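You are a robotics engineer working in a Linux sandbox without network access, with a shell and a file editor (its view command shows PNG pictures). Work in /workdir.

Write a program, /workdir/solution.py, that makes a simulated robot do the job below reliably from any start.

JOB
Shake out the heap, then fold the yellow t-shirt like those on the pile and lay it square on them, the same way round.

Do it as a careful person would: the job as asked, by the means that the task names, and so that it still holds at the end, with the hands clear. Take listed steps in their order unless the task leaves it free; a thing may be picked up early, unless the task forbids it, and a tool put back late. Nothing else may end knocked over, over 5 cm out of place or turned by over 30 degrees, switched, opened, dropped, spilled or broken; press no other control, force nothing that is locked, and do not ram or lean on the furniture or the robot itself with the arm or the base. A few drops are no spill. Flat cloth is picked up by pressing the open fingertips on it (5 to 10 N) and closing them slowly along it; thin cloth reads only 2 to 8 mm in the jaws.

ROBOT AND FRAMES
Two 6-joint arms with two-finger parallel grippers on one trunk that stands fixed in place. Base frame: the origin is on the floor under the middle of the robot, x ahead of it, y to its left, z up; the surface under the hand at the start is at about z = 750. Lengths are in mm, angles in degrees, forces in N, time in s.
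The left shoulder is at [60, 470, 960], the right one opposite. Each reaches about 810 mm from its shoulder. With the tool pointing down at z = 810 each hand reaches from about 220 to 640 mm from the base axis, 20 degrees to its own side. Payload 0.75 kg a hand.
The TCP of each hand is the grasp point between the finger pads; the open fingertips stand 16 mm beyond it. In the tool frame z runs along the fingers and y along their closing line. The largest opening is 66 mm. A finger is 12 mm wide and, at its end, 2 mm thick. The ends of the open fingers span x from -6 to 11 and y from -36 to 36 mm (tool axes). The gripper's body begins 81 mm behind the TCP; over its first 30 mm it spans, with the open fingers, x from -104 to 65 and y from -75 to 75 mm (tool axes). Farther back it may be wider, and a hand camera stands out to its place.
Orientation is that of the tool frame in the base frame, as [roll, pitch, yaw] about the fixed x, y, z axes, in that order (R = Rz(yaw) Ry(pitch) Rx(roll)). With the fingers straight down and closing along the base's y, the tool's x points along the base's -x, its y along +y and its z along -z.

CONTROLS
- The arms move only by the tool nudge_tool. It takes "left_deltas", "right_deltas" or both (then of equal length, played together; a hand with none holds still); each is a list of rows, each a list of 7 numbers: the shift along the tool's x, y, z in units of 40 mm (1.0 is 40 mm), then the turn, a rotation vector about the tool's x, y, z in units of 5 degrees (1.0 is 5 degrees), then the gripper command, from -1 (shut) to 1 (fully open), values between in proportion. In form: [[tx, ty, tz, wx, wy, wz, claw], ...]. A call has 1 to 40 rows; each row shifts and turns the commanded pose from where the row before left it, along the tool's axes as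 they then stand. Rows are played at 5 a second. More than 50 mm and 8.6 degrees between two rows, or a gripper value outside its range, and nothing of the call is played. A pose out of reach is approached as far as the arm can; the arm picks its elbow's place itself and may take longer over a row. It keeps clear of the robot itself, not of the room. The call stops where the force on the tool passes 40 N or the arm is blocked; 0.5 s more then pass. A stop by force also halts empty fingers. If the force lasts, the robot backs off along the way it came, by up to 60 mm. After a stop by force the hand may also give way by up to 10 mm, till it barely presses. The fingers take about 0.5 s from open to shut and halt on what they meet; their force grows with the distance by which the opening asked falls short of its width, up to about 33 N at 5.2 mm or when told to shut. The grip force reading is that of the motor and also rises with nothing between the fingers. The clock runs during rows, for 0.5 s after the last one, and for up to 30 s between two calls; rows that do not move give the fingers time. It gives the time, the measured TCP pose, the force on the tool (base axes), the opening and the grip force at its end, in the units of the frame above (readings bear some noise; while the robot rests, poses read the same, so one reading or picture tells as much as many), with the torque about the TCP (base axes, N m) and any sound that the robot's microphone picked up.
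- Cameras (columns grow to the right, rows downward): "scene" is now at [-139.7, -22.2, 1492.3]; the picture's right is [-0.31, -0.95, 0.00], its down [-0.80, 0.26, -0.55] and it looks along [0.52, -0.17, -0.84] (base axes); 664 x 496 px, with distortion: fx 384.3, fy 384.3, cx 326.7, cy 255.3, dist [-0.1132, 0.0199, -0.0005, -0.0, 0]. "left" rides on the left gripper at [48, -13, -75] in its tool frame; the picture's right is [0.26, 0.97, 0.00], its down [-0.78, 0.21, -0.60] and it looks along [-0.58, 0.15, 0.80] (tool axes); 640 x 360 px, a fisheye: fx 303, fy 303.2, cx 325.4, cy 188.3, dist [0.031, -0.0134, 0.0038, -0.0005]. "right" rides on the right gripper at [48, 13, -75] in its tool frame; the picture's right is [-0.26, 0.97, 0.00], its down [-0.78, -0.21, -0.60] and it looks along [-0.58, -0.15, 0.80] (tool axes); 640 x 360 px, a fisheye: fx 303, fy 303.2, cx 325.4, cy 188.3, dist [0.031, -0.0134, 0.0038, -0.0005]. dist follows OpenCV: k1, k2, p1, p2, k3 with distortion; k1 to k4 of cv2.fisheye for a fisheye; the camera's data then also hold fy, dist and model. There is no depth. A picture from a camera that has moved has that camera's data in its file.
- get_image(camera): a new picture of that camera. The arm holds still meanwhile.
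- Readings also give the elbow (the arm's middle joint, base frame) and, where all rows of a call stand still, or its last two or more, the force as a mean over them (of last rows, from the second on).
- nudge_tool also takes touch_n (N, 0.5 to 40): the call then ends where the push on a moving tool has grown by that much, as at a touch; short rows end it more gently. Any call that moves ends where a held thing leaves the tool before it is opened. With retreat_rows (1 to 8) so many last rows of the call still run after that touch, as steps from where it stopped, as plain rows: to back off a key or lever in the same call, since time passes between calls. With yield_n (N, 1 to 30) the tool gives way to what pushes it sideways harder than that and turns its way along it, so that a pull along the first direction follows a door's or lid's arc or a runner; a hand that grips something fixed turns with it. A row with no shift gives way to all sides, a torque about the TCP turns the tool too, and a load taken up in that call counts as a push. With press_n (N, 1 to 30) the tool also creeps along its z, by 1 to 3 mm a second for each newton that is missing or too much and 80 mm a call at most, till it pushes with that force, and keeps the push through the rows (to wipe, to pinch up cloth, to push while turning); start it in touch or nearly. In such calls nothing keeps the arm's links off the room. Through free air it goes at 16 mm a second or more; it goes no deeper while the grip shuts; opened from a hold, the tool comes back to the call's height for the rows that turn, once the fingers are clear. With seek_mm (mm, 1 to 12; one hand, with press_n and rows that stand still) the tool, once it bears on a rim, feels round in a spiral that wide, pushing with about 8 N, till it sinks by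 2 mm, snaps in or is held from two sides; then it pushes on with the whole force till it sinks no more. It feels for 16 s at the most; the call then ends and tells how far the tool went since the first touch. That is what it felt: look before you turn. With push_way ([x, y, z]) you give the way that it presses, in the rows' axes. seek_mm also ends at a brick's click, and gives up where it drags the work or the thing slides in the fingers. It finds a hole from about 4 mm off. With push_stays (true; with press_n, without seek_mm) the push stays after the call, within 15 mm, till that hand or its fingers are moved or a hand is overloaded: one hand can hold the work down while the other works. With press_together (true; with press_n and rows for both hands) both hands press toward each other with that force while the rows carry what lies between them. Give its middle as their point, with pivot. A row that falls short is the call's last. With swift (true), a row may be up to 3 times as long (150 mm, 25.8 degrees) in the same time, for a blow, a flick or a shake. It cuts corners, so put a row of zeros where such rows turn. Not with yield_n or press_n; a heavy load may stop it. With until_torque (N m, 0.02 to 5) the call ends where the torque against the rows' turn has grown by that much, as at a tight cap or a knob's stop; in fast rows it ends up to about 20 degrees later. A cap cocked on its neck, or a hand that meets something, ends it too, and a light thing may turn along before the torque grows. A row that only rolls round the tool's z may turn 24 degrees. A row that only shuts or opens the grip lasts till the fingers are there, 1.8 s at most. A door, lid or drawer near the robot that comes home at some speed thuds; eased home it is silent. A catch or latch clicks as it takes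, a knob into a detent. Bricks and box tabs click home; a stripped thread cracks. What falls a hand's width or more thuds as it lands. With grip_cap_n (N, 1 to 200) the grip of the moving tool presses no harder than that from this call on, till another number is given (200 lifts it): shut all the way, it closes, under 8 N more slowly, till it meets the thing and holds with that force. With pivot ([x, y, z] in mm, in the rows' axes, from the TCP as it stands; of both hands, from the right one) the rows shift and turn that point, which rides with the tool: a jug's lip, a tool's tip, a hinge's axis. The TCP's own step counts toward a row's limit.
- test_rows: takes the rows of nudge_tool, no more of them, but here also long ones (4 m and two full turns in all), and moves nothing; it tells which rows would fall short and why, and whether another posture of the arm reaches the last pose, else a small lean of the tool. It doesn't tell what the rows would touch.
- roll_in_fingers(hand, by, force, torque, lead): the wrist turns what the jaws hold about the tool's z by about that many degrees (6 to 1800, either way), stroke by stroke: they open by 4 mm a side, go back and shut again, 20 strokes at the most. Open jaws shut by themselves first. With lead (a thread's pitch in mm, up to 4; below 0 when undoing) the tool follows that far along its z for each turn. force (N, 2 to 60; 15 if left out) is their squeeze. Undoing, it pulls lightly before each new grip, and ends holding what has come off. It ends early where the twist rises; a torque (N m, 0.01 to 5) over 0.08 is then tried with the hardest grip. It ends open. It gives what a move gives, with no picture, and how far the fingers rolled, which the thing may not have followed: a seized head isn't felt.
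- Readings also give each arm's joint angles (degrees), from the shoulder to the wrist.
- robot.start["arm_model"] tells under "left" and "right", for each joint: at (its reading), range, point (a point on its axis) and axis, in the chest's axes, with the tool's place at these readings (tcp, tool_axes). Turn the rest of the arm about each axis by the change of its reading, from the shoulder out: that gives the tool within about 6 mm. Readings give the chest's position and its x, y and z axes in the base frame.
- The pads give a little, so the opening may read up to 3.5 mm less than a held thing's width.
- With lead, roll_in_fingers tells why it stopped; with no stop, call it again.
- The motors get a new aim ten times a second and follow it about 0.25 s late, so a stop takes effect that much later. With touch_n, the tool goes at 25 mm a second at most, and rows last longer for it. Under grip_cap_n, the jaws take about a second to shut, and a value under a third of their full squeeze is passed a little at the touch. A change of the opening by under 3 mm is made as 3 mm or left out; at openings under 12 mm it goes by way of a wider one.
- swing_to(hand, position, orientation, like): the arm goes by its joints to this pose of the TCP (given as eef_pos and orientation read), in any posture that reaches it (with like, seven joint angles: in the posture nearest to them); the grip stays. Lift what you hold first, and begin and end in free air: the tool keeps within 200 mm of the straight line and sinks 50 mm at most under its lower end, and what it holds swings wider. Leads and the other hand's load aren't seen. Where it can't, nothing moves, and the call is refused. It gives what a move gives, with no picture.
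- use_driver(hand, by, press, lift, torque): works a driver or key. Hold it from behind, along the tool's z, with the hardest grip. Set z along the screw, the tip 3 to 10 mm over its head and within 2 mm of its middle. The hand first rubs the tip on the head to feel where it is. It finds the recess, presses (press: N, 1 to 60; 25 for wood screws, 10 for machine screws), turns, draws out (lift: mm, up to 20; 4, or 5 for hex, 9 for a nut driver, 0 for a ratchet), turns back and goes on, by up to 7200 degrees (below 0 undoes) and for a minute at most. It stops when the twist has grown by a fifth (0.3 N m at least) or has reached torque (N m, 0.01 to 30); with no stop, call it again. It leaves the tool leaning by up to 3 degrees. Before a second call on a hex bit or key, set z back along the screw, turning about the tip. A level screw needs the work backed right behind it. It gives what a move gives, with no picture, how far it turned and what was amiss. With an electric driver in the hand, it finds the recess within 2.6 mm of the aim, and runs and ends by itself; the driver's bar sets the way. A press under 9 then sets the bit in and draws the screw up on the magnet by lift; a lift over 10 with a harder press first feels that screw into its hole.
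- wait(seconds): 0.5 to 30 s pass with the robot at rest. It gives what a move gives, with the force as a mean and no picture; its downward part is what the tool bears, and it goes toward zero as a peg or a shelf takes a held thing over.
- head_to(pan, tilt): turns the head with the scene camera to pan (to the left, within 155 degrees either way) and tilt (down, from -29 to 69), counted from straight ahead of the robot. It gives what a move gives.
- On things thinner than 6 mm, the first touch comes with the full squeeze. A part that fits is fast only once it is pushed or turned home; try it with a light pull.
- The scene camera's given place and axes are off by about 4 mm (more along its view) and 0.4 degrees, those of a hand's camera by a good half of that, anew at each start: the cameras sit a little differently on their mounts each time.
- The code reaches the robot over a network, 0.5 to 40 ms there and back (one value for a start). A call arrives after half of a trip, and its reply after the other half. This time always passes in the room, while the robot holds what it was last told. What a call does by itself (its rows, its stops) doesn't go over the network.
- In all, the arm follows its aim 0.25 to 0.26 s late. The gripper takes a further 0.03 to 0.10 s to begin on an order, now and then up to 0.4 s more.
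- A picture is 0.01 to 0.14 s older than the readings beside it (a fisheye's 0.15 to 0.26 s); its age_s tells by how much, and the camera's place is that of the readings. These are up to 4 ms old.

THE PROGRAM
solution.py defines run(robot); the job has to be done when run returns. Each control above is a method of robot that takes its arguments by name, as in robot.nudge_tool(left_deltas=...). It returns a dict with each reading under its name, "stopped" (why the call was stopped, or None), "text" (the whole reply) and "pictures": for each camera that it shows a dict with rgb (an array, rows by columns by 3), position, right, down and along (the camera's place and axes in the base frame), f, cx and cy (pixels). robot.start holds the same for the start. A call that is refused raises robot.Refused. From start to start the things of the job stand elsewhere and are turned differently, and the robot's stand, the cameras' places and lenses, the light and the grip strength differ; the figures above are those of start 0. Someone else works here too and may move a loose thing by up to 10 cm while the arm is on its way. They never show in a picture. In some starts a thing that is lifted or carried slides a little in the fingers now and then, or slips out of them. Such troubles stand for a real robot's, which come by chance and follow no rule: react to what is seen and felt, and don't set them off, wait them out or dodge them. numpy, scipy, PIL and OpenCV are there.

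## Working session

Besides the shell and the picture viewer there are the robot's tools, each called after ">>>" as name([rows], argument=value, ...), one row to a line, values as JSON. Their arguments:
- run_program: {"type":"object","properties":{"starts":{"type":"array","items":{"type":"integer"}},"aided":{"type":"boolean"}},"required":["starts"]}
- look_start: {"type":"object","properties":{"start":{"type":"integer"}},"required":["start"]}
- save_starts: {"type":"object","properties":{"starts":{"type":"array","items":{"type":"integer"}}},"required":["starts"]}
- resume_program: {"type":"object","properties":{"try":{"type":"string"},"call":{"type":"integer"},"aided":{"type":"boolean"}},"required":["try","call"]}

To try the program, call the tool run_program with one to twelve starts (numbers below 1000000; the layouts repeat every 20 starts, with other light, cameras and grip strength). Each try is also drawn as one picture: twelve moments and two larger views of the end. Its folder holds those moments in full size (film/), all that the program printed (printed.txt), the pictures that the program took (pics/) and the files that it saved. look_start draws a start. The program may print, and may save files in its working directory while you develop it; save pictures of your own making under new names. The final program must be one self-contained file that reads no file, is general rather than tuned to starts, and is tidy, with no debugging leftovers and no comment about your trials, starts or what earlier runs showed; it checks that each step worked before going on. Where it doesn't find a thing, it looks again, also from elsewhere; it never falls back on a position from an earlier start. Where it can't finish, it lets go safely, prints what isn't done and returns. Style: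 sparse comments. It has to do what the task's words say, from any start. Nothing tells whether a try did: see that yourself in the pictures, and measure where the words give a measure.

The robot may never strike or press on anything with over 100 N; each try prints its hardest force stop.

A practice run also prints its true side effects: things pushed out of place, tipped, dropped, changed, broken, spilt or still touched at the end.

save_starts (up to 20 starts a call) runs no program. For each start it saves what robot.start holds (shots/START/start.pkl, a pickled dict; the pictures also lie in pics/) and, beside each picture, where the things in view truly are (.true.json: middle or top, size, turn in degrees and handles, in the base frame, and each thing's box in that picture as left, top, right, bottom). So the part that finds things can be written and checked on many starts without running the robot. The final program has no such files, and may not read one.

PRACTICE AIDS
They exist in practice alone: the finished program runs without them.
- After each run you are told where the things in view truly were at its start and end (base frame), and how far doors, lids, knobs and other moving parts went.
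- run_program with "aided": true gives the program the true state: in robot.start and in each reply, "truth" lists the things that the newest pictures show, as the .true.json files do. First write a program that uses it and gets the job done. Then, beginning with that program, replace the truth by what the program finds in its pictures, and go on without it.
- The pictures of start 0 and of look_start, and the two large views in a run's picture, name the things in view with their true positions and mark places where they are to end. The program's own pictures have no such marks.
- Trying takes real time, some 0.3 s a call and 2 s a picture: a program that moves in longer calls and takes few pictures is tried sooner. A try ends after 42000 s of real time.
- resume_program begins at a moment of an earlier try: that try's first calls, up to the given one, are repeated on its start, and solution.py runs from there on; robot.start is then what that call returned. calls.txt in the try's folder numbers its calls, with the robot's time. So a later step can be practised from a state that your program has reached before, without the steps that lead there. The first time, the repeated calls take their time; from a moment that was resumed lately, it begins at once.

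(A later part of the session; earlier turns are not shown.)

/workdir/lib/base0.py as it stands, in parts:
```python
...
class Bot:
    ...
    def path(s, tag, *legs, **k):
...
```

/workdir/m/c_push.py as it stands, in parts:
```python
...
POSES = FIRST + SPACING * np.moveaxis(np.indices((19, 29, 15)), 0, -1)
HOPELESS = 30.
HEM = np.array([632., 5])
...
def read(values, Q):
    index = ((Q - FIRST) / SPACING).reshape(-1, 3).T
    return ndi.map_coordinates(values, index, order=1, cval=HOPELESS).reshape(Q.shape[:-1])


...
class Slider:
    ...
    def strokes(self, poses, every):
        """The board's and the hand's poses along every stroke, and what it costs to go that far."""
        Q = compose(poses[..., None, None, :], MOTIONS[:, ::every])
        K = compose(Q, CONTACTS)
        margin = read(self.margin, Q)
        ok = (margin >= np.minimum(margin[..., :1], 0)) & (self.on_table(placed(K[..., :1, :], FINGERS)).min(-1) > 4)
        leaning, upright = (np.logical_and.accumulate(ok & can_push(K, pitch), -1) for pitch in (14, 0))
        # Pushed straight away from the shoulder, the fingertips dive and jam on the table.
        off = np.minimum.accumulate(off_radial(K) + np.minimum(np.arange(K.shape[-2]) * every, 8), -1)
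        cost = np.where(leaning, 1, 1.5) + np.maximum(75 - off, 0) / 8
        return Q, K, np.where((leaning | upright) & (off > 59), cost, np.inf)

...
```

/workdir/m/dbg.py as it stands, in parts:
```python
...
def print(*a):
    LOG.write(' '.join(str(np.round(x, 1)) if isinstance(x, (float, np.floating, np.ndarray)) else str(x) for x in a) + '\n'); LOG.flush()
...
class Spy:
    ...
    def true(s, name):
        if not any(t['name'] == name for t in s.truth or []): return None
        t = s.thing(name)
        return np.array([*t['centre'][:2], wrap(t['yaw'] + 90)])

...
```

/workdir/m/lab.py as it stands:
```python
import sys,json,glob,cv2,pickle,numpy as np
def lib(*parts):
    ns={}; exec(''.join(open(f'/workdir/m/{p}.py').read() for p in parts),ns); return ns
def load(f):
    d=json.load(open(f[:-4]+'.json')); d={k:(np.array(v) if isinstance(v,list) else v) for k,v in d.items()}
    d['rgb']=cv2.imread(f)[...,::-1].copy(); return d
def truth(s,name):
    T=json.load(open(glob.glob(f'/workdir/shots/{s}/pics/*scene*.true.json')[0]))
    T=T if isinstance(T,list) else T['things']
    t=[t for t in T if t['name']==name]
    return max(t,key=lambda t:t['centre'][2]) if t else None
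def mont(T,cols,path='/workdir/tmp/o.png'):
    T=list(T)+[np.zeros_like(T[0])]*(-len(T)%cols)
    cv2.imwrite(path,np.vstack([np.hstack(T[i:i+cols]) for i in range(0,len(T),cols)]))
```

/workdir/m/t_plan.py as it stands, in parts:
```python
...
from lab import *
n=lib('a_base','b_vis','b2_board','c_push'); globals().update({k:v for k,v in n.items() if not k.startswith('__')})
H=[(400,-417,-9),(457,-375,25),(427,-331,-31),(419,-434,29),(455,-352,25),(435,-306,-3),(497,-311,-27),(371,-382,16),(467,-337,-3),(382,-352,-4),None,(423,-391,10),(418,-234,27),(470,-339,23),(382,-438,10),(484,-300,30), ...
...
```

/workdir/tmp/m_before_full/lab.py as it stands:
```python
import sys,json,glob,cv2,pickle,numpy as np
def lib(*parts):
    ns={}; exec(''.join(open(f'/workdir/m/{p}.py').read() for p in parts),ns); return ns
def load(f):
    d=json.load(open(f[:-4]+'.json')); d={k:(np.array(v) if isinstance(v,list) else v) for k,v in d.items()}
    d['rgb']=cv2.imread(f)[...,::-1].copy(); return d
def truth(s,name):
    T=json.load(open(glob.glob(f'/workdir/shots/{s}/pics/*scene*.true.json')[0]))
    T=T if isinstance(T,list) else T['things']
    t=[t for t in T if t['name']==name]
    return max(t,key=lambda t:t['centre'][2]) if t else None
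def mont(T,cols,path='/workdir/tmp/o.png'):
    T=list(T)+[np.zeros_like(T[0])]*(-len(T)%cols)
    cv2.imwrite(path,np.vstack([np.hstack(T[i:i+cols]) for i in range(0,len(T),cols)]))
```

>>> run_program(starts=[102,106,118,116,115,108,104,105,101,113,117,100], aided=true)

```text
start 102: the program ran to its end; ended at 40 s after 27 calls; force stops 3, the hardest at 61 N; side effects: none; picture: runs/038_start102/film.png
truly, at the start (base frame, mm): t-shirt middle [489.0, 43.0, 780.0], its own corners (two of the hem, then the upper outer ends) [[464.0, 37.0, 762.0], [485.0, 25.0, 751.0], [540.0, -51.0, 751.0], [473.0, 146.0, 766.0]], the middle of its top edge [543.0, 57.0, 752.0], 22% lying open; folded t-shirt middle [426.0, -332.0, 793.0], turned -120.0 degrees; folded t-shirt middle [426.0, -328.0, 772.0], turned -122.0 degrees; shirt board middle [427.0, -331.0, 756.0], turned -121.0 degrees
truly, at the end (base frame, mm): t-shirt middle [489.0, 43.0, 780.0], its own corners (two of the hem, then the upper outer ends) [[464.0, 37.0, 762.0], [485.0, 25.0, 751.0], [540.0, -51.0, 751.0], [473.0, 146.0, 766.0]], the middle of its top edge [543.0, 57.0, 752.0], 22% lying open; folded t-shirt middle [468.0, -349.0, 793.0], turned -109.0 degrees; folded t-shirt middle [469.0, -347.0, 772.0], turned -110.0 degrees; shirt board middle [468.0, -347.0, 756.0], turned -110.0 degrees

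start 106: the program ran to its end; ended at 48 s after 27 calls; force stops 1, the hardest at 40 N; side effects: pile board was pushed out of place; picture: runs/038_start106/film.png
truly, at the start (base frame, mm): t-shirt middle [400.0, 83.0, 780.0], its own corners (two of the hem, then the upper outer ends) [[378.0, 69.0, 762.0], [402.0, 65.0, 751.0], [479.0, 12.0, 751.0], [351.0, 175.0, 766.0]], the middle of its top edge [445.0, 114.0, 752.0], 22% lying open; folded t-shirt middle [496.0, -312.0, 793.0], turned -116.0 degrees; folded t-shirt middle [496.0, -307.0, 772.0], turned -117.0 degrees; shirt board middle [497.0, -311.0, 756.0], turned -117.0 degrees
truly, at the end (base frame, mm): t-shirt middle [400.0, 83.0, 780.0], its own corners (two of the hem, then the upper outer ends) [[378.0, 69.0, 762.0], [402.0, 65.0, 751.0], [479.0, 12.0, 751.0], [351.0, 175.0, 766.0]], the middle of its top edge [445.0, 114.0, 752.0], 22% lying open; folded t-shirt middle [569.0, -322.0, 793.0], turned -130.0 degrees; folded t-shirt middle [568.0, -319.0, 772.0], turned -131.0 degrees; shirt board middle [570.0, -321.0, 756.0], turned -130.0 degrees

start 118: the program crashed; ended at 26 s after 15 calls; force stops 0; side effects: pile board was pushed out of place; picture: runs/038_start118/film.png
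truly, at the start (base frame, mm): t-shirt middle [423.0, 74.0, 780.0], its own corners (two of the hem, then the upper outer ends) [[398.0, 69.0, 762.0], [419.0, 57.0, 751.0], [472.0, -20.0, 751.0], [410.0, 177.0, 766.0]], the middle of its top edge [477.0, 87.0, 752.0], 22% lying open; folded t-shirt middle [503.0, -331.0, 793.0], turned -106.0 degrees; folded t-shirt middle [503.0, -332.0, 772.0], turned -107.0 degrees; shirt board middle [503.0, -329.0, 756.0], turned -107.0 degrees
truly, at the end (base frame, mm): t-shirt middle [423.0, 74.0, 780.0], its own corners (two of the hem, then the upper outer ends) [[398.0, 69.0, 762.0], [419.0, 57.0, 751.0], [472.0, -20.0, 751.0], [410.0, 177.0, 766.0]], the middle of its top edge [477.0, 87.0, 752.0], 22% lying open; folded t-shirt middle [548.0, -240.0, 793.0], turned -126.0 degrees
Traceback (most recent call last):
  File "solution.py", line 1274, in run
    print('RESULT press', press, 'step', step, 'off', off[i], 'K', K[i, 0].round(), 'planned', (Q[i, -1] - Q[i, 0]).round(), 'got', b1 - b0)
                                                                                                                                    ~~~^~~~
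TypeError: unsupported operand type(s) for -: 'NoneType' and 'float'

start 116: the program crashed; ended at 46 s after 27 calls; force stops 2, the hardest at 43 N; side effects: pile board was pushed out of place; picture: runs/038_start116/film.png
truly, at the start (base frame, mm): t-shirt middle [374.0, 48.0, 780.0], its own corners (two of the hem, then the upper outer ends) [[351.0, 35.0, 762.0], [375.0, 29.0, 751.0], [449.0, -28.0, 751.0], [330.0, 142.0, 766.0]], the middle of its top edge [421.0, 76.0, 752.0], 22% lying open; folded t-shirt middle [493.0, -349.0, 793.0], turned -104.0 degrees; folded t-shirt middle [494.0, -352.0, 772.0], turned -105.0 degrees; shirt board middle [493.0, -348.0, 756.0], turned -104.0 degrees
truly, at the end (base frame, mm): t-shirt middle [374.0, 48.0, 780.0], its own corners (two of the hem, then the upper outer ends) [[351.0, 35.0, 762.0], [375.0, 29.0, 751.0], [449.0, -28.0, 751.0], [330.0, 142.0, 766.0]], the middle of its top edge [421.0, 76.0, 752.0], 22% lying open; folded t-shirt middle [559.0, -286.0, 793.0], turned -116.0 degrees; folded t-shirt middle [559.0, -280.0, 772.0], turned -118.0 degrees
Traceback (most recent call last):
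  File "solution.py", line 1274, in run
    print('RESULT press', press, 'step', step, 'off', off[i], 'K', K[i, 0].round(), 'planned', (Q[i, -1] - Q[i, 0]).round(), 'got', b1 - b0)
                                                                                                                                    ~~~^~~~
TypeError: unsupported operand type(s) for -: 'NoneType' and 'float'

start 115: the program ran to its end; ended at 49 s after 27 calls; force stops 2, the hardest at 52 N; side effects: pile board was pushed out of place; picture: runs/038_start115/film.png
truly, at the start (base frame, mm): t-shirt middle [384.0, 27.0, 780.0], its own corners (two of the hem, then the upper outer ends) [[360.0, 16.0, 762.0], [383.0, 8.0, 751.0], [450.0, -56.0, 751.0], [349.0, 125.0, 766.0]], the middle of its top edge [433.0, 50.0, 752.0], 22% lying open; folded t-shirt middle [485.0, -301.0, 793.0], turned -60.0 degrees; folded t-shirt middle [485.0, -304.0, 772.0], turned -61.0 degrees; shirt board middle [484.0, -300.0, 756.0], turned -60.0 degrees
truly, at the end (base frame, mm): t-shirt middle [384.0, 27.0, 780.0], its own corners (two of the hem, then the upper outer ends) [[360.0, 16.0, 762.0], [383.0, 8.0, 751.0], [450.0, -56.0, 751.0], [349.0, 125.0, 766.0]], the middle of its top edge [433.0, 50.0, 752.0], 22% lying open; folded t-shirt middle [516.0, -398.0, 793.0], turned -88.0 degrees; folded t-shirt middle [519.0, -396.0, 772.0], turned -89.0 degrees; shirt board middle [515.0, -397.0, 756.0], turned -89.0 degrees

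start 108: the program crashed; ended at 44 s after 27 calls; force stops 1, the hardest at 54 N; side effects: pile board was pushed out of place; picture: runs/038_start108/film.png
truly, at the start (base frame, mm): t-shirt middle [401.0, -93.0, 780.0], its own corners (two of the hem, then the upper outer ends) [[374.0, -93.0, 762.0], [392.0, -110.0, 751.0], [423.0, -196.0, 751.0], [413.0, 10.0, 766.0]], the middle of its top edge [455.0, -95.0, 752.0], 22% lying open; folded t-shirt middle [468.0, -339.0, 793.0], turned -93.0 degrees; folded t-shirt middle [469.0, -340.0, 772.0], turned -94.0 degrees; shirt board middle [467.0, -337.0, 756.0], turned -93.0 degrees
truly, at the end (base frame, mm): t-shirt middle [417.0, -63.0, 779.0], its own corners (two of the hem, then the upper outer ends) [[386.0, -86.0, 762.0], [412.0, -95.0, 751.0], [507.0, -95.0, 755.0], [404.0, 25.0, 754.0]], the middle of its top edge [467.0, -60.0, 752.0], 21% lying open; folded t-shirt middle [547.0, -249.0, 793.0], turned -109.0 degrees; folded t-shirt middle [547.0, -248.0, 772.0], turned -110.0 degrees
Traceback (most recent call last):
  File "solution.py", line 1274, in run
    print('RESULT press', press, 'step', step, 'off', off[i], 'K', K[i, 0].round(), 'planned', (Q[i, -1] - Q[i, 0]).round(), 'got', b1 - b0)
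                                                                                                                                    ~~~^~~~
TypeError: unsupported operand type(s) for -: 'NoneType' and 'float'

start 104: the program ran to its end; ended at 47 s after 27 calls; force stops 2, the hardest at 52 N; side effects: pile board was pushed out of place; picture: runs/038_start104/film.png
truly, at the start (base frame, mm): t-shirt middle [422.0, 59.0, 780.0], its own corners (two of the hem, then the upper outer ends) [[399.0, 47.0, 762.0], [423.0, 40.0, 751.0], [493.0, -21.0, 751.0], [383.0, 155.0, 766.0]], the middle of its top edge [471.0, 85.0, 752.0], 22% lying open; folded t-shirt middle [456.0, -353.0, 793.0], turned -64.0 degrees; folded t-shirt middle [456.0, -356.0, 772.0], turned -65.0 degrees; shirt board middle [455.0, -352.0, 756.0], turned -65.0 degrees
truly, at the end (base frame, mm): t-shirt middle [422.0, 59.0, 780.0], its own corners (two of the hem, then the upper outer ends) [[399.0, 47.0, 762.0], [423.0, 40.0, 751.0], [493.0, -21.0, 751.0], [383.0, 155.0, 766.0]], the middle of its top edge [471.0, 85.0, 752.0], 22% lying open; folded t-shirt middle [494.0, -446.0, 793.0], turned -92.0 degrees; folded t-shirt middle [495.0, -448.0, 772.0], turned -94.0 degrees; shirt board middle [493.0, -445.0, 756.0], turned -93.0 degrees

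start 105: the program crashed; ended at 26 s after 15 calls; force stops 0; side effects: pile board was pushed out of place; picture: runs/038_start105/film.png
truly, at the start (base frame, mm): t-shirt middle [483.0, 81.0, 780.0], its own corners (two of the hem, then the upper outer ends) [[458.0, 71.0, 762.0], [481.0, 63.0, 751.0], [546.0, -4.0, 751.0], [452.0, 180.0, 766.0]], the middle of its top edge [533.0, 103.0, 752.0], 22% lying open; folded t-shirt middle [436.0, -307.0, 793.0], turned -93.0 degrees; folded t-shirt middle [437.0, -309.0, 772.0], turned -94.0 degrees; shirt board middle [435.0, -306.0, 756.0], turned -93.0 degrees
truly, at the end (base frame, mm): t-shirt middle [483.0, 81.0, 780.0], its own corners (two of the hem, then the upper outer ends) [[458.0, 71.0, 762.0], [481.0, 63.0, 751.0], [546.0, -4.0, 751.0], [452.0, 180.0, 766.0]], the middle of its top edge [533.0, 103.0, 752.0], 22% lying open; folded t-shirt middle [472.0, -196.0, 793.0], turned -119.0 degrees; folded t-shirt middle [471.0, -191.0, 772.0], turned -120.0 degrees
Traceback (most recent call last):
  File "solution.py", line 1274, in run
    print('RESULT press', press, 'step', step, 'off', off[i], 'K', K[i, 0].round(), 'planned', (Q[i, -1] - Q[i, 0]).round(), 'got', b1 - b0)
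                                                                                                                                    ~~~^~~~
TypeError: unsupported operand type(s) for -: 'NoneType' and 'float'

start 101: the program ran to its end; ended at 47 s after 27 calls; force stops 2, the hardest at 49 N; side effects: pile board was pushed out of place; picture: runs/038_start101/film.png
truly, at the start (base frame, mm): t-shirt middle [488.0, -5.0, 780.0], its own corners (two of the hem, then the upper outer ends) [[462.0, -9.0, 762.0], [482.0, -23.0, 751.0], [527.0, -104.0, 751.0], [484.0, 98.0, 766.0]], the middle of its top edge [542.0, 2.0, 752.0], 22% lying open; folded t-shirt middle [458.0, -376.0, 793.0], turned -65.0 degrees; folded t-shirt middle [459.0, -378.0, 772.0], turned -66.0 degrees; shirt board middle [457.0, -374.0, 756.0], turned -65.0 degrees
truly, at the end (base frame, mm): t-shirt middle [488.0, -5.0, 780.0], its own corners (two of the hem, then the upper outer ends) [[462.0, -9.0, 762.0], [482.0, -23.0, 751.0], [527.0, -104.0, 751.0], [484.0, 98.0, 766.0]], the middle of its top edge [542.0, 2.0, 752.0], 22% lying open; folded t-shirt middle [484.0, -465.0, 793.0], turned -81.0 degrees; folded t-shirt middle [487.0, -458.0, 772.0], turned -82.0 degrees; shirt board middle [483.0, -465.0, 756.0], turned -82.0 degrees

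start 113: the program ran to its end; ended at 48 s after 27 calls; force stops 2, the hardest at 45 N; side effects: none; picture: runs/038_start113/film.png
truly, at the start (base frame, mm): t-shirt middle [505.0, 41.0, 780.0], its own corners (two of the hem, then the upper outer ends) [[479.0, 39.0, 762.0], [498.0, 24.0, 751.0], [541.0, -59.0, 751.0], [504.0, 145.0, 766.0]], the middle of its top edge [560.0, 47.0, 752.0], 22% lying open; folded t-shirt middle [471.0, -340.0, 793.0], turned -66.0 degrees; folded t-shirt middle [472.0, -341.0, 772.0], turned -68.0 degrees; shirt board middle [470.0, -339.0, 756.0], turned -67.0 degrees
truly, at the end (base frame, mm): t-shirt middle [505.0, 41.0, 780.0], its own corners (two of the hem, then the upper outer ends) [[479.0, 39.0, 762.0], [498.0, 24.0, 751.0], [541.0, -59.0, 751.0], [504.0, 145.0, 766.0]], the middle of its top edge [560.0, 47.0, 752.0], 22% lying open; folded t-shirt middle [459.0, -334.0, 793.0], turned -71.0 degrees; folded t-shirt middle [461.0, -330.0, 772.0], turned -73.0 degrees; shirt board middle [458.0, -333.0, 756.0], turned -72.0 degrees

start 117: the program ran to its end; ended at 42 s after 27 calls; force stops 3, the hardest at 65 N; side effects: pile board was pushed out of place; picture: runs/038_start117/film.png
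truly, at the start (base frame, mm): t-shirt middle [382.0, 61.0, 780.0], its own corners (two of the hem, then the upper outer ends) [[360.0, 46.0, 762.0], [384.0, 42.0, 751.0], [462.0, -10.0, 751.0], [331.0, 151.0, 766.0]], the middle of its top edge [427.0, 92.0, 752.0], 22% lying open; folded t-shirt middle [408.0, -328.0, 793.0], turned -86.0 degrees; folded t-shirt middle [412.0, -325.0, 772.0], turned -88.0 degrees; shirt board middle [407.0, -327.0, 756.0], turned -87.0 degrees
truly, at the end (base frame, mm): t-shirt middle [382.0, 61.0, 780.0], its own corners (two of the hem, then the upper outer ends) [[360.0, 46.0, 762.0], [384.0, 42.0, 751.0], [462.0, -10.0, 751.0], [331.0, 151.0, 766.0]], the middle of its top edge [427.0, 92.0, 752.0], 22% lying open; folded t-shirt middle [434.0, -274.0, 793.0], turned -104.0 degrees; folded t-shirt middle [434.0, -277.0, 772.0], turned -105.0 degrees; shirt board middle [434.0, -273.0, 756.0], turned -105.0 degrees

start 100: the program ran to its end; ended at 48 s after 27 calls; force stops 1, the hardest at 42 N; side effects: pile board was pushed out of place; picture: runs/038_start100/film.png
truly, at the start (base frame, mm): t-shirt middle [338.0, -33.0, 780.0], its own corners (two of the hem, then the upper outer ends) [[312.0, -38.0, 762.0], [333.0, -50.0, 751.0], [383.0, -129.0, 751.0], [327.0, 71.0, 766.0]], the middle of its top edge [391.0, -21.0, 752.0], 22% lying open; folded t-shirt middle [400.0, -419.0, 793.0], turned -99.0 degrees; folded t-shirt middle [401.0, -425.0, 772.0], turned -100.0 degrees; shirt board middle [400.0, -417.0, 756.0], turned -99.0 degrees
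truly, at the end (base frame, mm): t-shirt middle [338.0, -33.0, 780.0], its own corners (two of the hem, then the upper outer ends) [[312.0, -38.0, 762.0], [333.0, -50.0, 751.0], [383.0, -129.0, 751.0], [327.0, 71.0, 766.0]], the middle of its top edge [391.0, -21.0, 752.0], 22% lying open; folded t-shirt middle [504.0, -405.0, 793.0], turned -121.0 degrees; folded t-shirt middle [504.0, -401.0, 772.0], turned -122.0 degrees; shirt board middle [505.0, -404.0, 756.0], turned -122.0 degrees
```

```bash
cd /workdir; for d in runs/038_start*; do echo "== $d"; grep -h RESULT $d/log.txt | sed -E 's/\(right hand\).*limit//; s/\(the readings.*measured one//; s/RESULT //' | paste - - | cut -c1-220; done; grep -h TEXT runs/038_start106/log.txt | head -20
```

```text
== runs/038_start100
pitch 0 stop stopped in row 8  at 42 N  short 72.5 z 752.3	press 1 step 12 off 43.7 K [ 280. -321.  -10.] planned [ 57. -17. -14.] got [11. -1. -3.]
pitch 0 stop None short 15.5 z 754.0	press 1 step 12 off 44.9 K [ 295. -318.  -12.] planned [ 57. -19. -14.] got [ 43. -19. -12.]
pitch 0 stop None short 15.5 z 754.5	press 1 step 12 off 26.9 K [ 298. -460.  -24.] planned [ 57. -18.  14.] got [ 45. -13.   8.]
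pitch 14 stop None short 10.5 z 751.6	press 1 step 12 off 87.5 K [ 385. -548.   74.] planned [ 23.  55. -14.] got [  6.  46. -16.]
== runs/038_start101
pitch 14 stop None short 30.3 z 753.0	press 3 step 12 off 94.2 K [ 486. -232.  295.] planned [ 19. -57. -14.] got [ 16. -43.  -8.]
pitch 14 stop stopped in row 6  at 44 N  short 94.3 z 752.7	press 3 step 12 off 28.1 K [ 379. -533.   17.] planned [55. 24. 14.] got [0. 0. 0.]
pitch 14 stop stopped in row 6  at 49 N  short 83.4 z 752.8	press 3 step 12 off 21.5 K [ 367. -494.   17.] planned [56. 21.  7.] got [0. 0. 0.]
pitch 14 stop None short 33.5 z 751.9	press 3 step 12 off 95.4 K [ 521. -280.  287.] planned [ 11. -59. -14.] got [ 10. -48.  -9.]
== runs/038_start102
pitch 0 stop None short 12.5 z 753.1	press 2 step 25 off 66.7 K [ 265. -325.  -32.] planned [ 54. -25.  14.] got [ 41. -16.  11.]
pitch 14 stop stopped in row 5  at 44 N  short 87.5 z 752.3	press 2 step 25 off 45.0 K [ 317. -353.  -20.] planned [ 58. -16.  10.] got [0. 0. 0.]
pitch 14 stop stopped in row 5  at 61 N  short 98.0 z 752.2	press 2 step 25 off 41.2 K [ 310. -373.  -20.] planned [ 58. -14.  14.] got [0. 0. 0.]
pitch 14 stop stopped in row 6  at 47 N  short 79.6 z 752.7	press 2 step 25 off 64.9 K [ 381. -441.   70.] planned [24. 55. -7.] got [0. 0. 0.]
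== runs/038_start104
pitch 14 stop None short 20.2 z 752.1	press 3 step 12 off 96.8 K [ 476. -207.  296.] planned [ 19. -57. -14.] got [ 29. -42. -14.]
pitch 14 stop stopped in row 6  at 48 N  short 96.4 z 753.8	press 3 step 12 off 15.8 K [ 372. -496.   11.] planned [57. 18. 14.] got [0. 0. 0.]
pitch 14 stop stopped in row 6  at 52 N  short 97.5 z 753.7	press 3 step 12 off 15.8 K [ 372. -496.   11.] planned [57. 18. 14.] got [0. 0. 0.]
pitch 14 stop None short 18.7 z 753.1	press 3 step 12 off 102.7 K [ 540. -260.  281.] planned [  4. -60. -14.] got [  9. -51. -14.]
== runs/038_start105
pitch 14 stop None short 1.7 z 753.7	press 2 step 25 off 76.4 K [ 355. -420.   86.] planned [ 11.  59. -14.] got [ 11.  64. -13.]
pitch 14 stop None short 15.1 z 753.0	
== runs/038_start106
pitch 14 stop None short 17.2 z 752.7	press 1 step 12 off 64.6 K [ 388. -217.  -27.] planned [ 52. -30.  -7.] got [ 34. -21.  -7.]
pitch 14 stop None short 23.0 z 753.2	press 1 step 12 off 44.1 K [ 403. -398.   56.] planned [ 38.  46. -10.] got [  7.  44. -13.]
pitch 14 stop stopped in row 6  at 40 N  short 83.3 z 753.5	press 1 step 12 off 20.0 K [ 399. -326.   43.] planned [ 47.  37. -10.] got [0. 0. 0.]
pitch 14 stop None short 20.1 z 752.5	press 1 step 12 off 81.7 K [ 381. -247.  -47.] planned [ 46. -39.  14.] got [ 32. -33.   7.]
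== runs/038_start108
pitch 14 stop None short 8.4 z 751.4	press 2 step 25 off 83.5 K [ 391. -453.   86.] planned [ 11.  59. -14.] got [  3.  59. -15.]
pitch 14 stop None short 15.0 z 752.7	press 2 step 25 off 48.0 K [ 332. -313.  -18.] planned [ 59. -12.  14.] got [ 61. -14.  11.]
pitch 14 stop stopped in row 5  at 54 N  short 100.1 z 752.2	press 2 step 25 off 25.1 K [ 403. -358.   -7.] planned [60. -0. 14.] got [0. 0. 0.]
pitch 14 stop None short 21.0 z 751.4	
== runs/038_start113
pitch 14 stop None short 42.6 z 752.4	press 3 step 12 off 98.2 K [ 502. -202.  293.] planned [ 17. -58. -14.] got [  1. -41. -14.]
pitch 14 stop stopped in row 6  at 45 N  short 99.9 z 752.0	press 3 step 12 off 18.7 K [ 334. -326.    9.] planned [ 60.   2. -14.] got [0. 0. 0.]
pitch 14 stop stopped in row 6  at 43 N  short 99.6 z 751.7	press 3 step 12 off 18.7 K [ 334. -326.    9.] planned [ 60.   2. -14.] got [0. 0. 0.]
pitch 14 stop None short 20.3 z 751.9	press 3 step 12 off 101.3 K [ 573. -491.   99.] planned [-16.  58.  14.] got [-13.  47.   9.]
== runs/038_start115
pitch 14 stop None short 20.7 z 751.9	press 1 step 12 off 95.4 K [ 493. -156.  300.] planned [ 24. -55. -14.] got [ 10. -45. -14.]
pitch 14 stop stopped in row 6  at 52 N  short 97.7 z 753.0	press 1 step 12 off 14.7 K [ 394. -460.   16.] planned [55. 24. 14.] got [0. 0. 0.]
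pitch 14 stop stopped in row 6  at 51 N  short 98.7 z 752.9	press 1 step 12 off 14.7 K [ 394. -460.   16.] planned [55. 24. 14.] got [0. 0. 0.]
pitch 14 stop None short 15.1 z 751.8	press 1 step 12 off 102.6 K [ 540. -209.  286.] planned [  9. -59. -14.] got [ 21. -52. -15.]
== runs/038_start116
pitch 14 stop None short 5.2 z 755.6	press 3 step 12 off 72.1 K [ 393. -447.   76.] planned [ 21.  56. -14.] got [ 21.  63. -11.]
pitch 14 stop stopped in row 8  at 42 N  short 80.6 z 754.6	press 3 step 12 off 47.7 K [ 398. -361.   66.] planned [ 31.  51. -14.] got [11. 18. -3.]
pitch 14 stop stopped in row 8  at 43 N  short 83.7 z 754.3	press 3 step 12 off 40.7 K [ 405. -335.   62.] planned [ 34.  49. -14.] got [ 1.  1. -1.]
pitch 14 stop None short 27.1 z 751.4	
== runs/038_start117
pitch 0 stop stopped in row 6  at 44 N  short 80.7 z 751.4	press 2 step 25 off 40.8 K [ 279. -256.    4.] planned [ 60.  -4. -14.] got [19.  1. -5.]
pitch 14 stop stopped in row 5  at 48 N  short 94.6 z 754.7	press 2 step 25 off 44.2 K [ 304. -245.   -2.] planned [ 59.  -9. -14.] got [0. 0. 0.]
pitch 0 stop stopped in row 5  at 65 N  short 89.6 z 749.5	press 2 step 25 off 21.8 K [ 300. -383.   -2.] planned [60.  3. 10.] got [0. 0. 0.]
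pitch 14 stop None short 14.4 z 752.2	press 2 step 25 off 83.7 K [ 349. -446.   88.] planned [  9.  59. -14.] got [  8.  53. -13.]
== runs/038_start118
pitch 14 stop None short 9.6 z 754.5	press 1 step 12 off 65.4 K [ 411. -426.   72.] planned [ 23.  55. -10.] got [ 21.  49. -12.]
pitch 14 stop None short 16.4 z 758.0	
    TEXT stops so far: 1, the hardest at 40 N
    TEXT stopped in row 6 (right hand): the force on the tool passed its limit at 40 N (the readings are from after the stop); the commanded pose is now the measured one
    TEXT stops so far: 1, the hardest at 40 N
    TEXT stops so far: 1, the hardest at 40 N
    TEXT stops so far: 1, the hardest at 40 N
    TEXT stops so far: 1, the hardest at 40 N
    TEXT stops so far: 1, the hardest at 40 N
    TEXT stops so far: 1, the hardest at 40 N
    TEXT stops so far: 1, the hardest at 40 N
    TEXT stops so far: 1, the hardest at 40 N
```

```bash
cd /workdir; ls shots/10/pics; python3 - <<'EOF'
import sys; sys.path.insert(0,'m')
from lab import *
n=lib('a_base','b_vis','b2_board')
f=glob.glob('shots/10/pics/*scene.png')[0]; p=load(f)
print(open(f[:-4]+'.true.json').read()[:2500])
U,V=np.meshgrid(np.arange(1300,-100,-2.),np.arange(900,-900,-2.),indexing='ij')
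im=n['sample'](p,np.dstack([U,V]),752)[...,::-1].astype(np.uint8).copy()
px=lambda x,y:(int((900-y)/2),int((1300-x)/2))
for x in range(0,1300,200): cv2.line(im,px(x,900),px(x,-900),(255,0,0),1); cv2.putText(im,str(x),px(x,890),0,.4,(255,0,0))
for y in range(-800,900,200): cv2.line(im,px(1300,y),px(-100,y),(255,0,0),1); cv2.putText(im,str(y),px(1270,y),0,.4,(255,0,0))
for y in (470,-470): cv2.circle(im,px(60,y),int(735/2),(0,0,255),1)
a=cv2.resize(cv2.imread(f),None,fx=700/496,fy=700/496)
cv2.imwrite('tmp/o.png',np.hstack([a,im]))
EOF
```

```text
000_left.json
000_left.png
000_left.true.json
000_right.json
000_right.png
000_right.true.json
000_scene.json
000_scene.png
000_scene.true.json
{"time_s": 0.0, "things": [{"name": "t-shirt", "centre": [458.0, 145.0, 780.0], "corners": [[564.0, 73.0, 752.0], [522.0, 231.0, 756.0], [374.0, 217.0, 759.0], [369.0, 99.0, 811.0]], "top_z": 850.0, "own_corners": [[438.0, 127.0, 762.0], [462.0, 127.0, 751.0], [546.0, 86.0, 751.0], [395.0, 228.0, 766.0]], "lies_open": 0.22, "neck": [498.0, 182.0, 752.0], "box": [264, 233, 334, 297]}, {"name": "folded t-shirt", "centre": [625.0, -95.0, 793.0], "size": [189.0, 229.0, 21.0], "yaw": -11.0, "tilt": 0, "foot_top_z": [783.0, 804.0], "box": [349, 195, 430, 247]}, {"name": "folded t-shirt", "centre": [626.0, -97.0, 772.0], "size": [189.0, 229.0, 21.0], "yaw": -12.0, "tilt": 0, "foot_top_z": [760.0, 784.0], "box": [352, 225, 429, 253]}, {"name": "shirt board", "centre": [624.0, -95.0, 756.0], "size": [240.0, 260.0, 12.0], "yaw": -11.0, "tilt": 0, "foot_top_z": [750.0, 762.0], "box": [335, 208, 436, 270]}]}
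```

View /workdir/tmp/o.png

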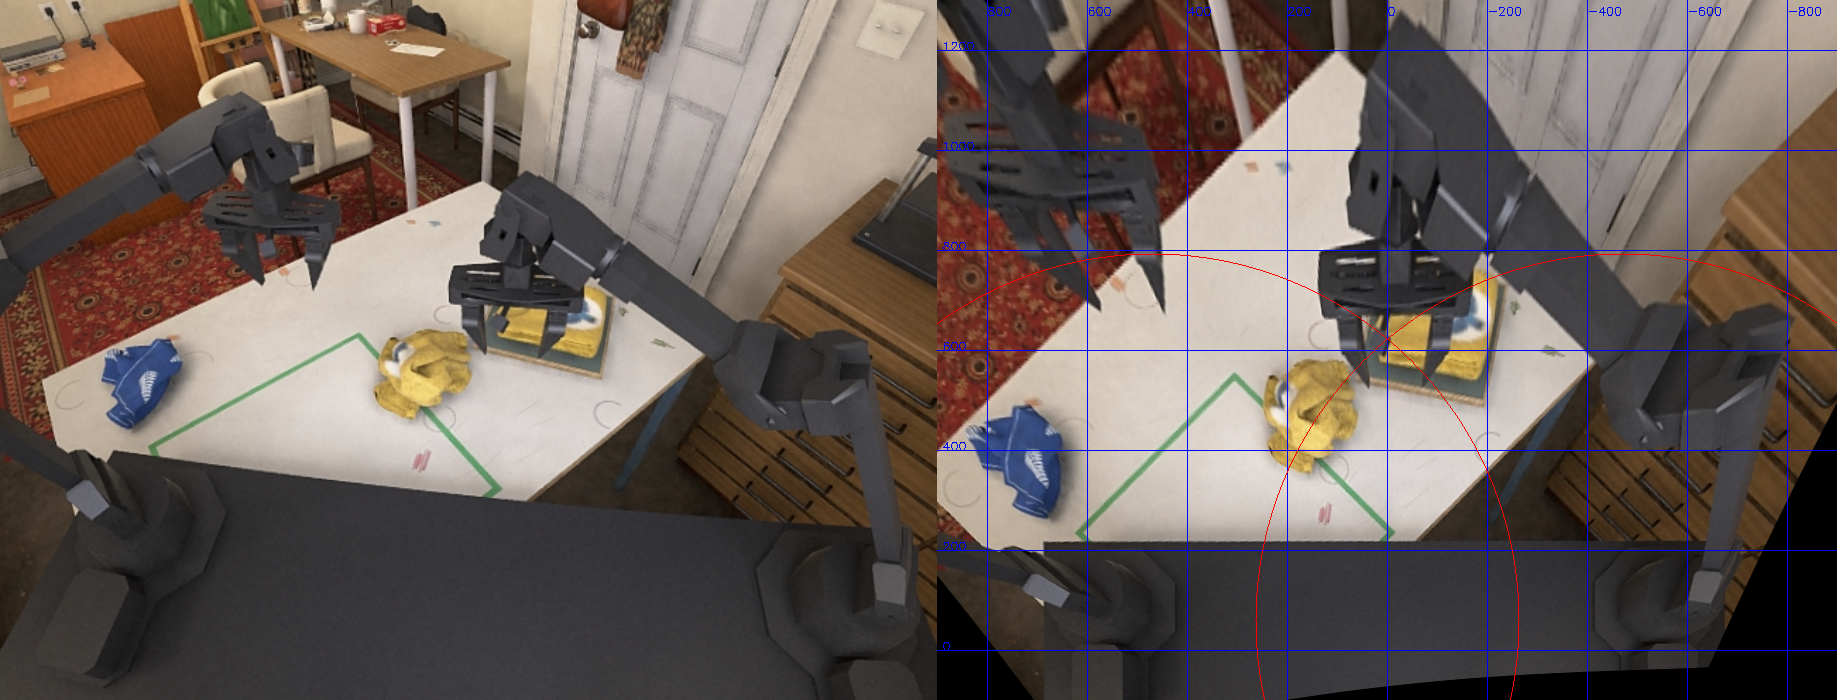

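```bash
cd /workdir; sed -i 's/(off > 59)/(off > OFF)/; s|np.maximum(75 - off, 0) / 8|np.maximum(80 - off, 0) / PEN|; s/^HOPELESS = 30./HOPELESS = 30.\nOFF, PEN = 59, 8/' m/c_push.py
(python3 m/t_plan.py 40 "OFF=74,PEN=5" 2 6 18 16 5 8 > tmp/p1.txt &  python3 m/t_plan.py 40 "OFF=80,PEN=5" 2 6 18 16 5 8 > tmp/p2.txt; wait); cat tmp/p1.txt; echo; cat tmp/p2.txt; sed -n '/^def can_push/,/^def off_radial/p' m/c_push.py; cat m/strokes.py
```

```text
2 (427, -331, -31) dt 2.2 V 9.6 strokes 7.3 max 13 stretch 769 max 823 bad 0.07 astray 0.67 max 1.00 room 4 [off 134 p0 -> [385, -310, -21]] [off 157 p14 -> [379, -358, -9]] | [off 83 p14 -> [385, -340, -4]] [off 86 p14 -> [371, -256, 10]] | [off 122 p14 -> [379, -331, -13]] |
5 (435, -306, -3) dt 2.1 V 4.3 strokes 3.4 max 6 stretch 772 max 787 bad 0.00 astray 0.48 max 0.64 room 22 [off 137 p14 -> [455, -388, 10]] | [off 104 p14 -> [429, -270, 23]] | [off 108 p14 -> [435, -317, 9]] |
6 (497, -311, -27) dt 2.0 V 11.8 strokes 8.4 max 16 stretch 773 max 804 bad 0.00 astray 0.65 max 0.81 room 6 [off 152 p14 -> [480, -361, -19]] [off 148 p0 -> [430, -348, -6]] | [off 85 p14 -> [439, -226, 3]] | [off 138 p14 -> [460, -282, 12]] [off 114 p14 -> [479, -354, 4]] [off 96 p14 -> [487, -288, -9]] |
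8 (467, -337, -3) dt 2.1 V 4.1 strokes 3.7 max 6 stretch 772 max 785 bad 0.00 astray 0.42 max 0.67 room 10 | [off 130 p14 -> [480, -411, 15]] [off 112 p14 -> [434, -270, 24]] | [off 106 p14 -> [456, -347, 9]] |
16 (493, -348, -14) dt 1.9 V 7.1 strokes 5.1 max 12 stretch 788 max 804 bad 0.00 astray 0.51 max 0.80 room 11 [off 78 p14 -> [500, -311, 0]] [off 128 p14 -> [505, -368, 13]] | [off 104 p14 -> [483, -243, 20]] | [off 109 p0 -> [505, -363, -1]] |
18 (503, -329, -17) dt 2.0 V 8.7 strokes 6.6 max 17 stretch 786 max 858 bad 0.05 astray 0.55 max 0.87 room 6 [off 142 p14 -> [494, -360, -9]] | [off 84 p14 -> [478, -235, 17]] | [off 114 p0 -> [498, -344, 8]] [off 99 p14 -> [502, -300, 3]] |

2 (427, -331, -31) dt 2.2 V 12.7 strokes 8.0 max 14 stretch 773 max 936 bad 0.12 astray 0.68 max 1.89 room 0 [off 134 p0 -> [400, -317, -25]] [off 159 p14 -> [373, -385, -12]] [off 151 p14 -> [355, -374, -8]] [off 86 p14 -> [345, -235, 9]] [off 137 p14 -> [370, -309, 16]] [off 115 p14 -> [377, -371, 2]] [off 100 p14 -> [382, -345, -5]] | [off 85 p14 -> [376, -253, 8]] | [off 81 p14 -> [345, -151, 11]] [off 142 p14 -> [386, -283, 29]] [off 106 p14 -> [420, -383, 8]] [off 104 p14 -> [397, -252, 7]] [off 124 p14 -> [381, -334, -15]] |
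5 (435, -306, -3) dt 2.0 V 4.3 strokes 3.5 max 9 stretch 772 max 792 bad 0.00 astray 0.49 max 0.64 room 22 [off 136 p14 -> [432, -338, 8]] | [off 96 p14 -> [405, -272, 20]] | [off 112 p14 -> [412, -320, 8]] |
6 (497, -311, -27) dt 2.0 V 13.5 strokes 9.3 max 14 stretch 780 max 802 bad 0.05 astray 0.73 max 1.91 room 4 [off 153 p14 -> [483, -351, -14]] | [off 153 p0 -> [420, -339, -7]] [off 83 p14 -> [422, -219, 5]] [off 155 p0 -> [407, -215, 0]] [off 150 p0 -> [389, -213, 5]] [off 149 p0 -> [378, -218, 7]] [off 152 p0 -> [358, -225, 12]] | [off 137 p14 -> [368, -264, 15]] [off 119 p14 -> [369, -340, -5]] [off 83 p14 -> [362, -175, 10]] [off 143 p0 -> [397, -275, 35]] [off 101 p14 -> [435, -356, 14]] [off 106 p14 -> [382, -145, 12]] [off 141 p0 -> [463, -271, 47]] [off 86 p14 -> [506, -339, 30]] |
8 (467, -337, -3) dt 2.1 V 4.1 strokes 3.5 max 6 stretch 770 max 790 bad 0.00 astray 0.45 max 0.72 room 10 [off 131 p14 -> [468, -381, 11]] | [off 103 p14 -> [434, -279, 30]] | [off 100 p14 -> [462, -360, 13]] |
16 (493, -348, -14) dt 1.9 V 7.6 strokes 5.4 max 12 stretch 785 max 804 bad 0.00 astray 0.51 max 0.77 room 12 [off 139 p14 -> [495, -379, -12]] [off 160 p0 -> [416, -372, -7]] | [off 86 p14 -> [427, -243, 7]] | [off 82 p14 -> [400, -150, 29]] [off 119 p14 -> [437, -217, 32]] [off 103 p0 -> [466, -349, -5]] |
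18 (503, -329, -17) dt 2.1 V 9.3 strokes 6.2 max 15 stretch 784 max 802 bad 0.03 astray 0.62 max 2.91 room 4 [off 142 p14 -> [490, -370, -12]] [off 159 p0 -> [416, -368, -8]] [off 86 p14 -> [411, -330, -6]] [off 81 p14 -> [406, -150, 12]] [off 137 p14 -> [464, -274, 39]] [off 92 p14 -> [523, -357, 27]] | [off 118 p14 -> [474, -251, 20]] | [off 111 p14 -> [494, -358, 8]] [off 100 p14 -> [493, -317, -7]] |
def can_push(K, pitch):
    w = K[..., :2] - turned(np.array([WRIST * np.sin(np.radians(pitch)), 0]), K[..., 2]) - SHOULDER['right'][:2]
    z = TABLE + WRIST * np.cos(np.radians(pitch)) - SHOULDER['right'][2]
    d, ahead = np.sqrt((w ** 2).sum(-1) + z * z), np.cos(np.radians(K[..., 2]))
    return (d > 208) & (d < 574) & (K[..., 0] - (24 + 2.6 * pitch) * ahead > 256 - 20 * abs(ahead))


def off_radial(K):
import sys,re,glob,numpy as np
A=lambda s:np.array(re.findall(r'-?\d+\.?\d*(?:e[-+]\d+)?',s),float)
rows=[]
for d in sorted(sum([glob.glob(f'/workdir/runs/{r}_start*') for r in sys.argv[1:]],[])):
    try: L=open(d+'/log.txt').read().split('\n')
    except: continue
    for i,l in enumerate(L):
        if l.startswith('goal') and 'plan (' in l:
            p=A(l.split('plan')[1]); h='l' if 'left' in l else 'r'
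            b0=A(L[i-1].split('true')[1]) if 'true [' in L[i-1] else None
            calls=[]; b1=None
            for j in range(i+1,min(i+80,len(L))):
                m=L[j]
                if m.startswith('board'):
                    b1=A(m.split('true')[1]); break
                if re.match(r'#\d+ nudge_tool stroke',m):
                    st='F' if 'passed its limit' in m else 'T' if 'changed by' in m else 'x' if 'stop None' not in m else ''
                    k=next(x for x in L[j+1:] if x.startswith('    '+h+' ['))
                    a=A(k); calls.append((st,a))
            sh=np.array([60,470 if h=='l' else -470]); r=p[:2]-sh
            off=abs((p[2]-np.degrees(np.arctan2(r[1],r[0]))+180)%360-180)
            if not calls or b0 is None or b1 is None or len(b1)<3: continue
            rows.append((off,f"{d.split('/')[-1]:12s} {h} pitch {p[6]:2.0f} off {off:3.0f} dist {np.linalg.norm(r):3.0f} len {np.linalg.norm(p[3:5]-p[:2]):3.0f} turn {p[5]-p[2]:3.0f} | moved {np.linalg.norm(b1[:2]-b0[:2]):3.0f} turn {b1[2]-b0[2]:3.0f} | "+' '.join(f"{st}{a[2]-750:.0f}/{a[5]:.0f}/{a[8]:.0f}" for st,a in calls[:-1])))
for o,r in sorted(rows): print(r)
```

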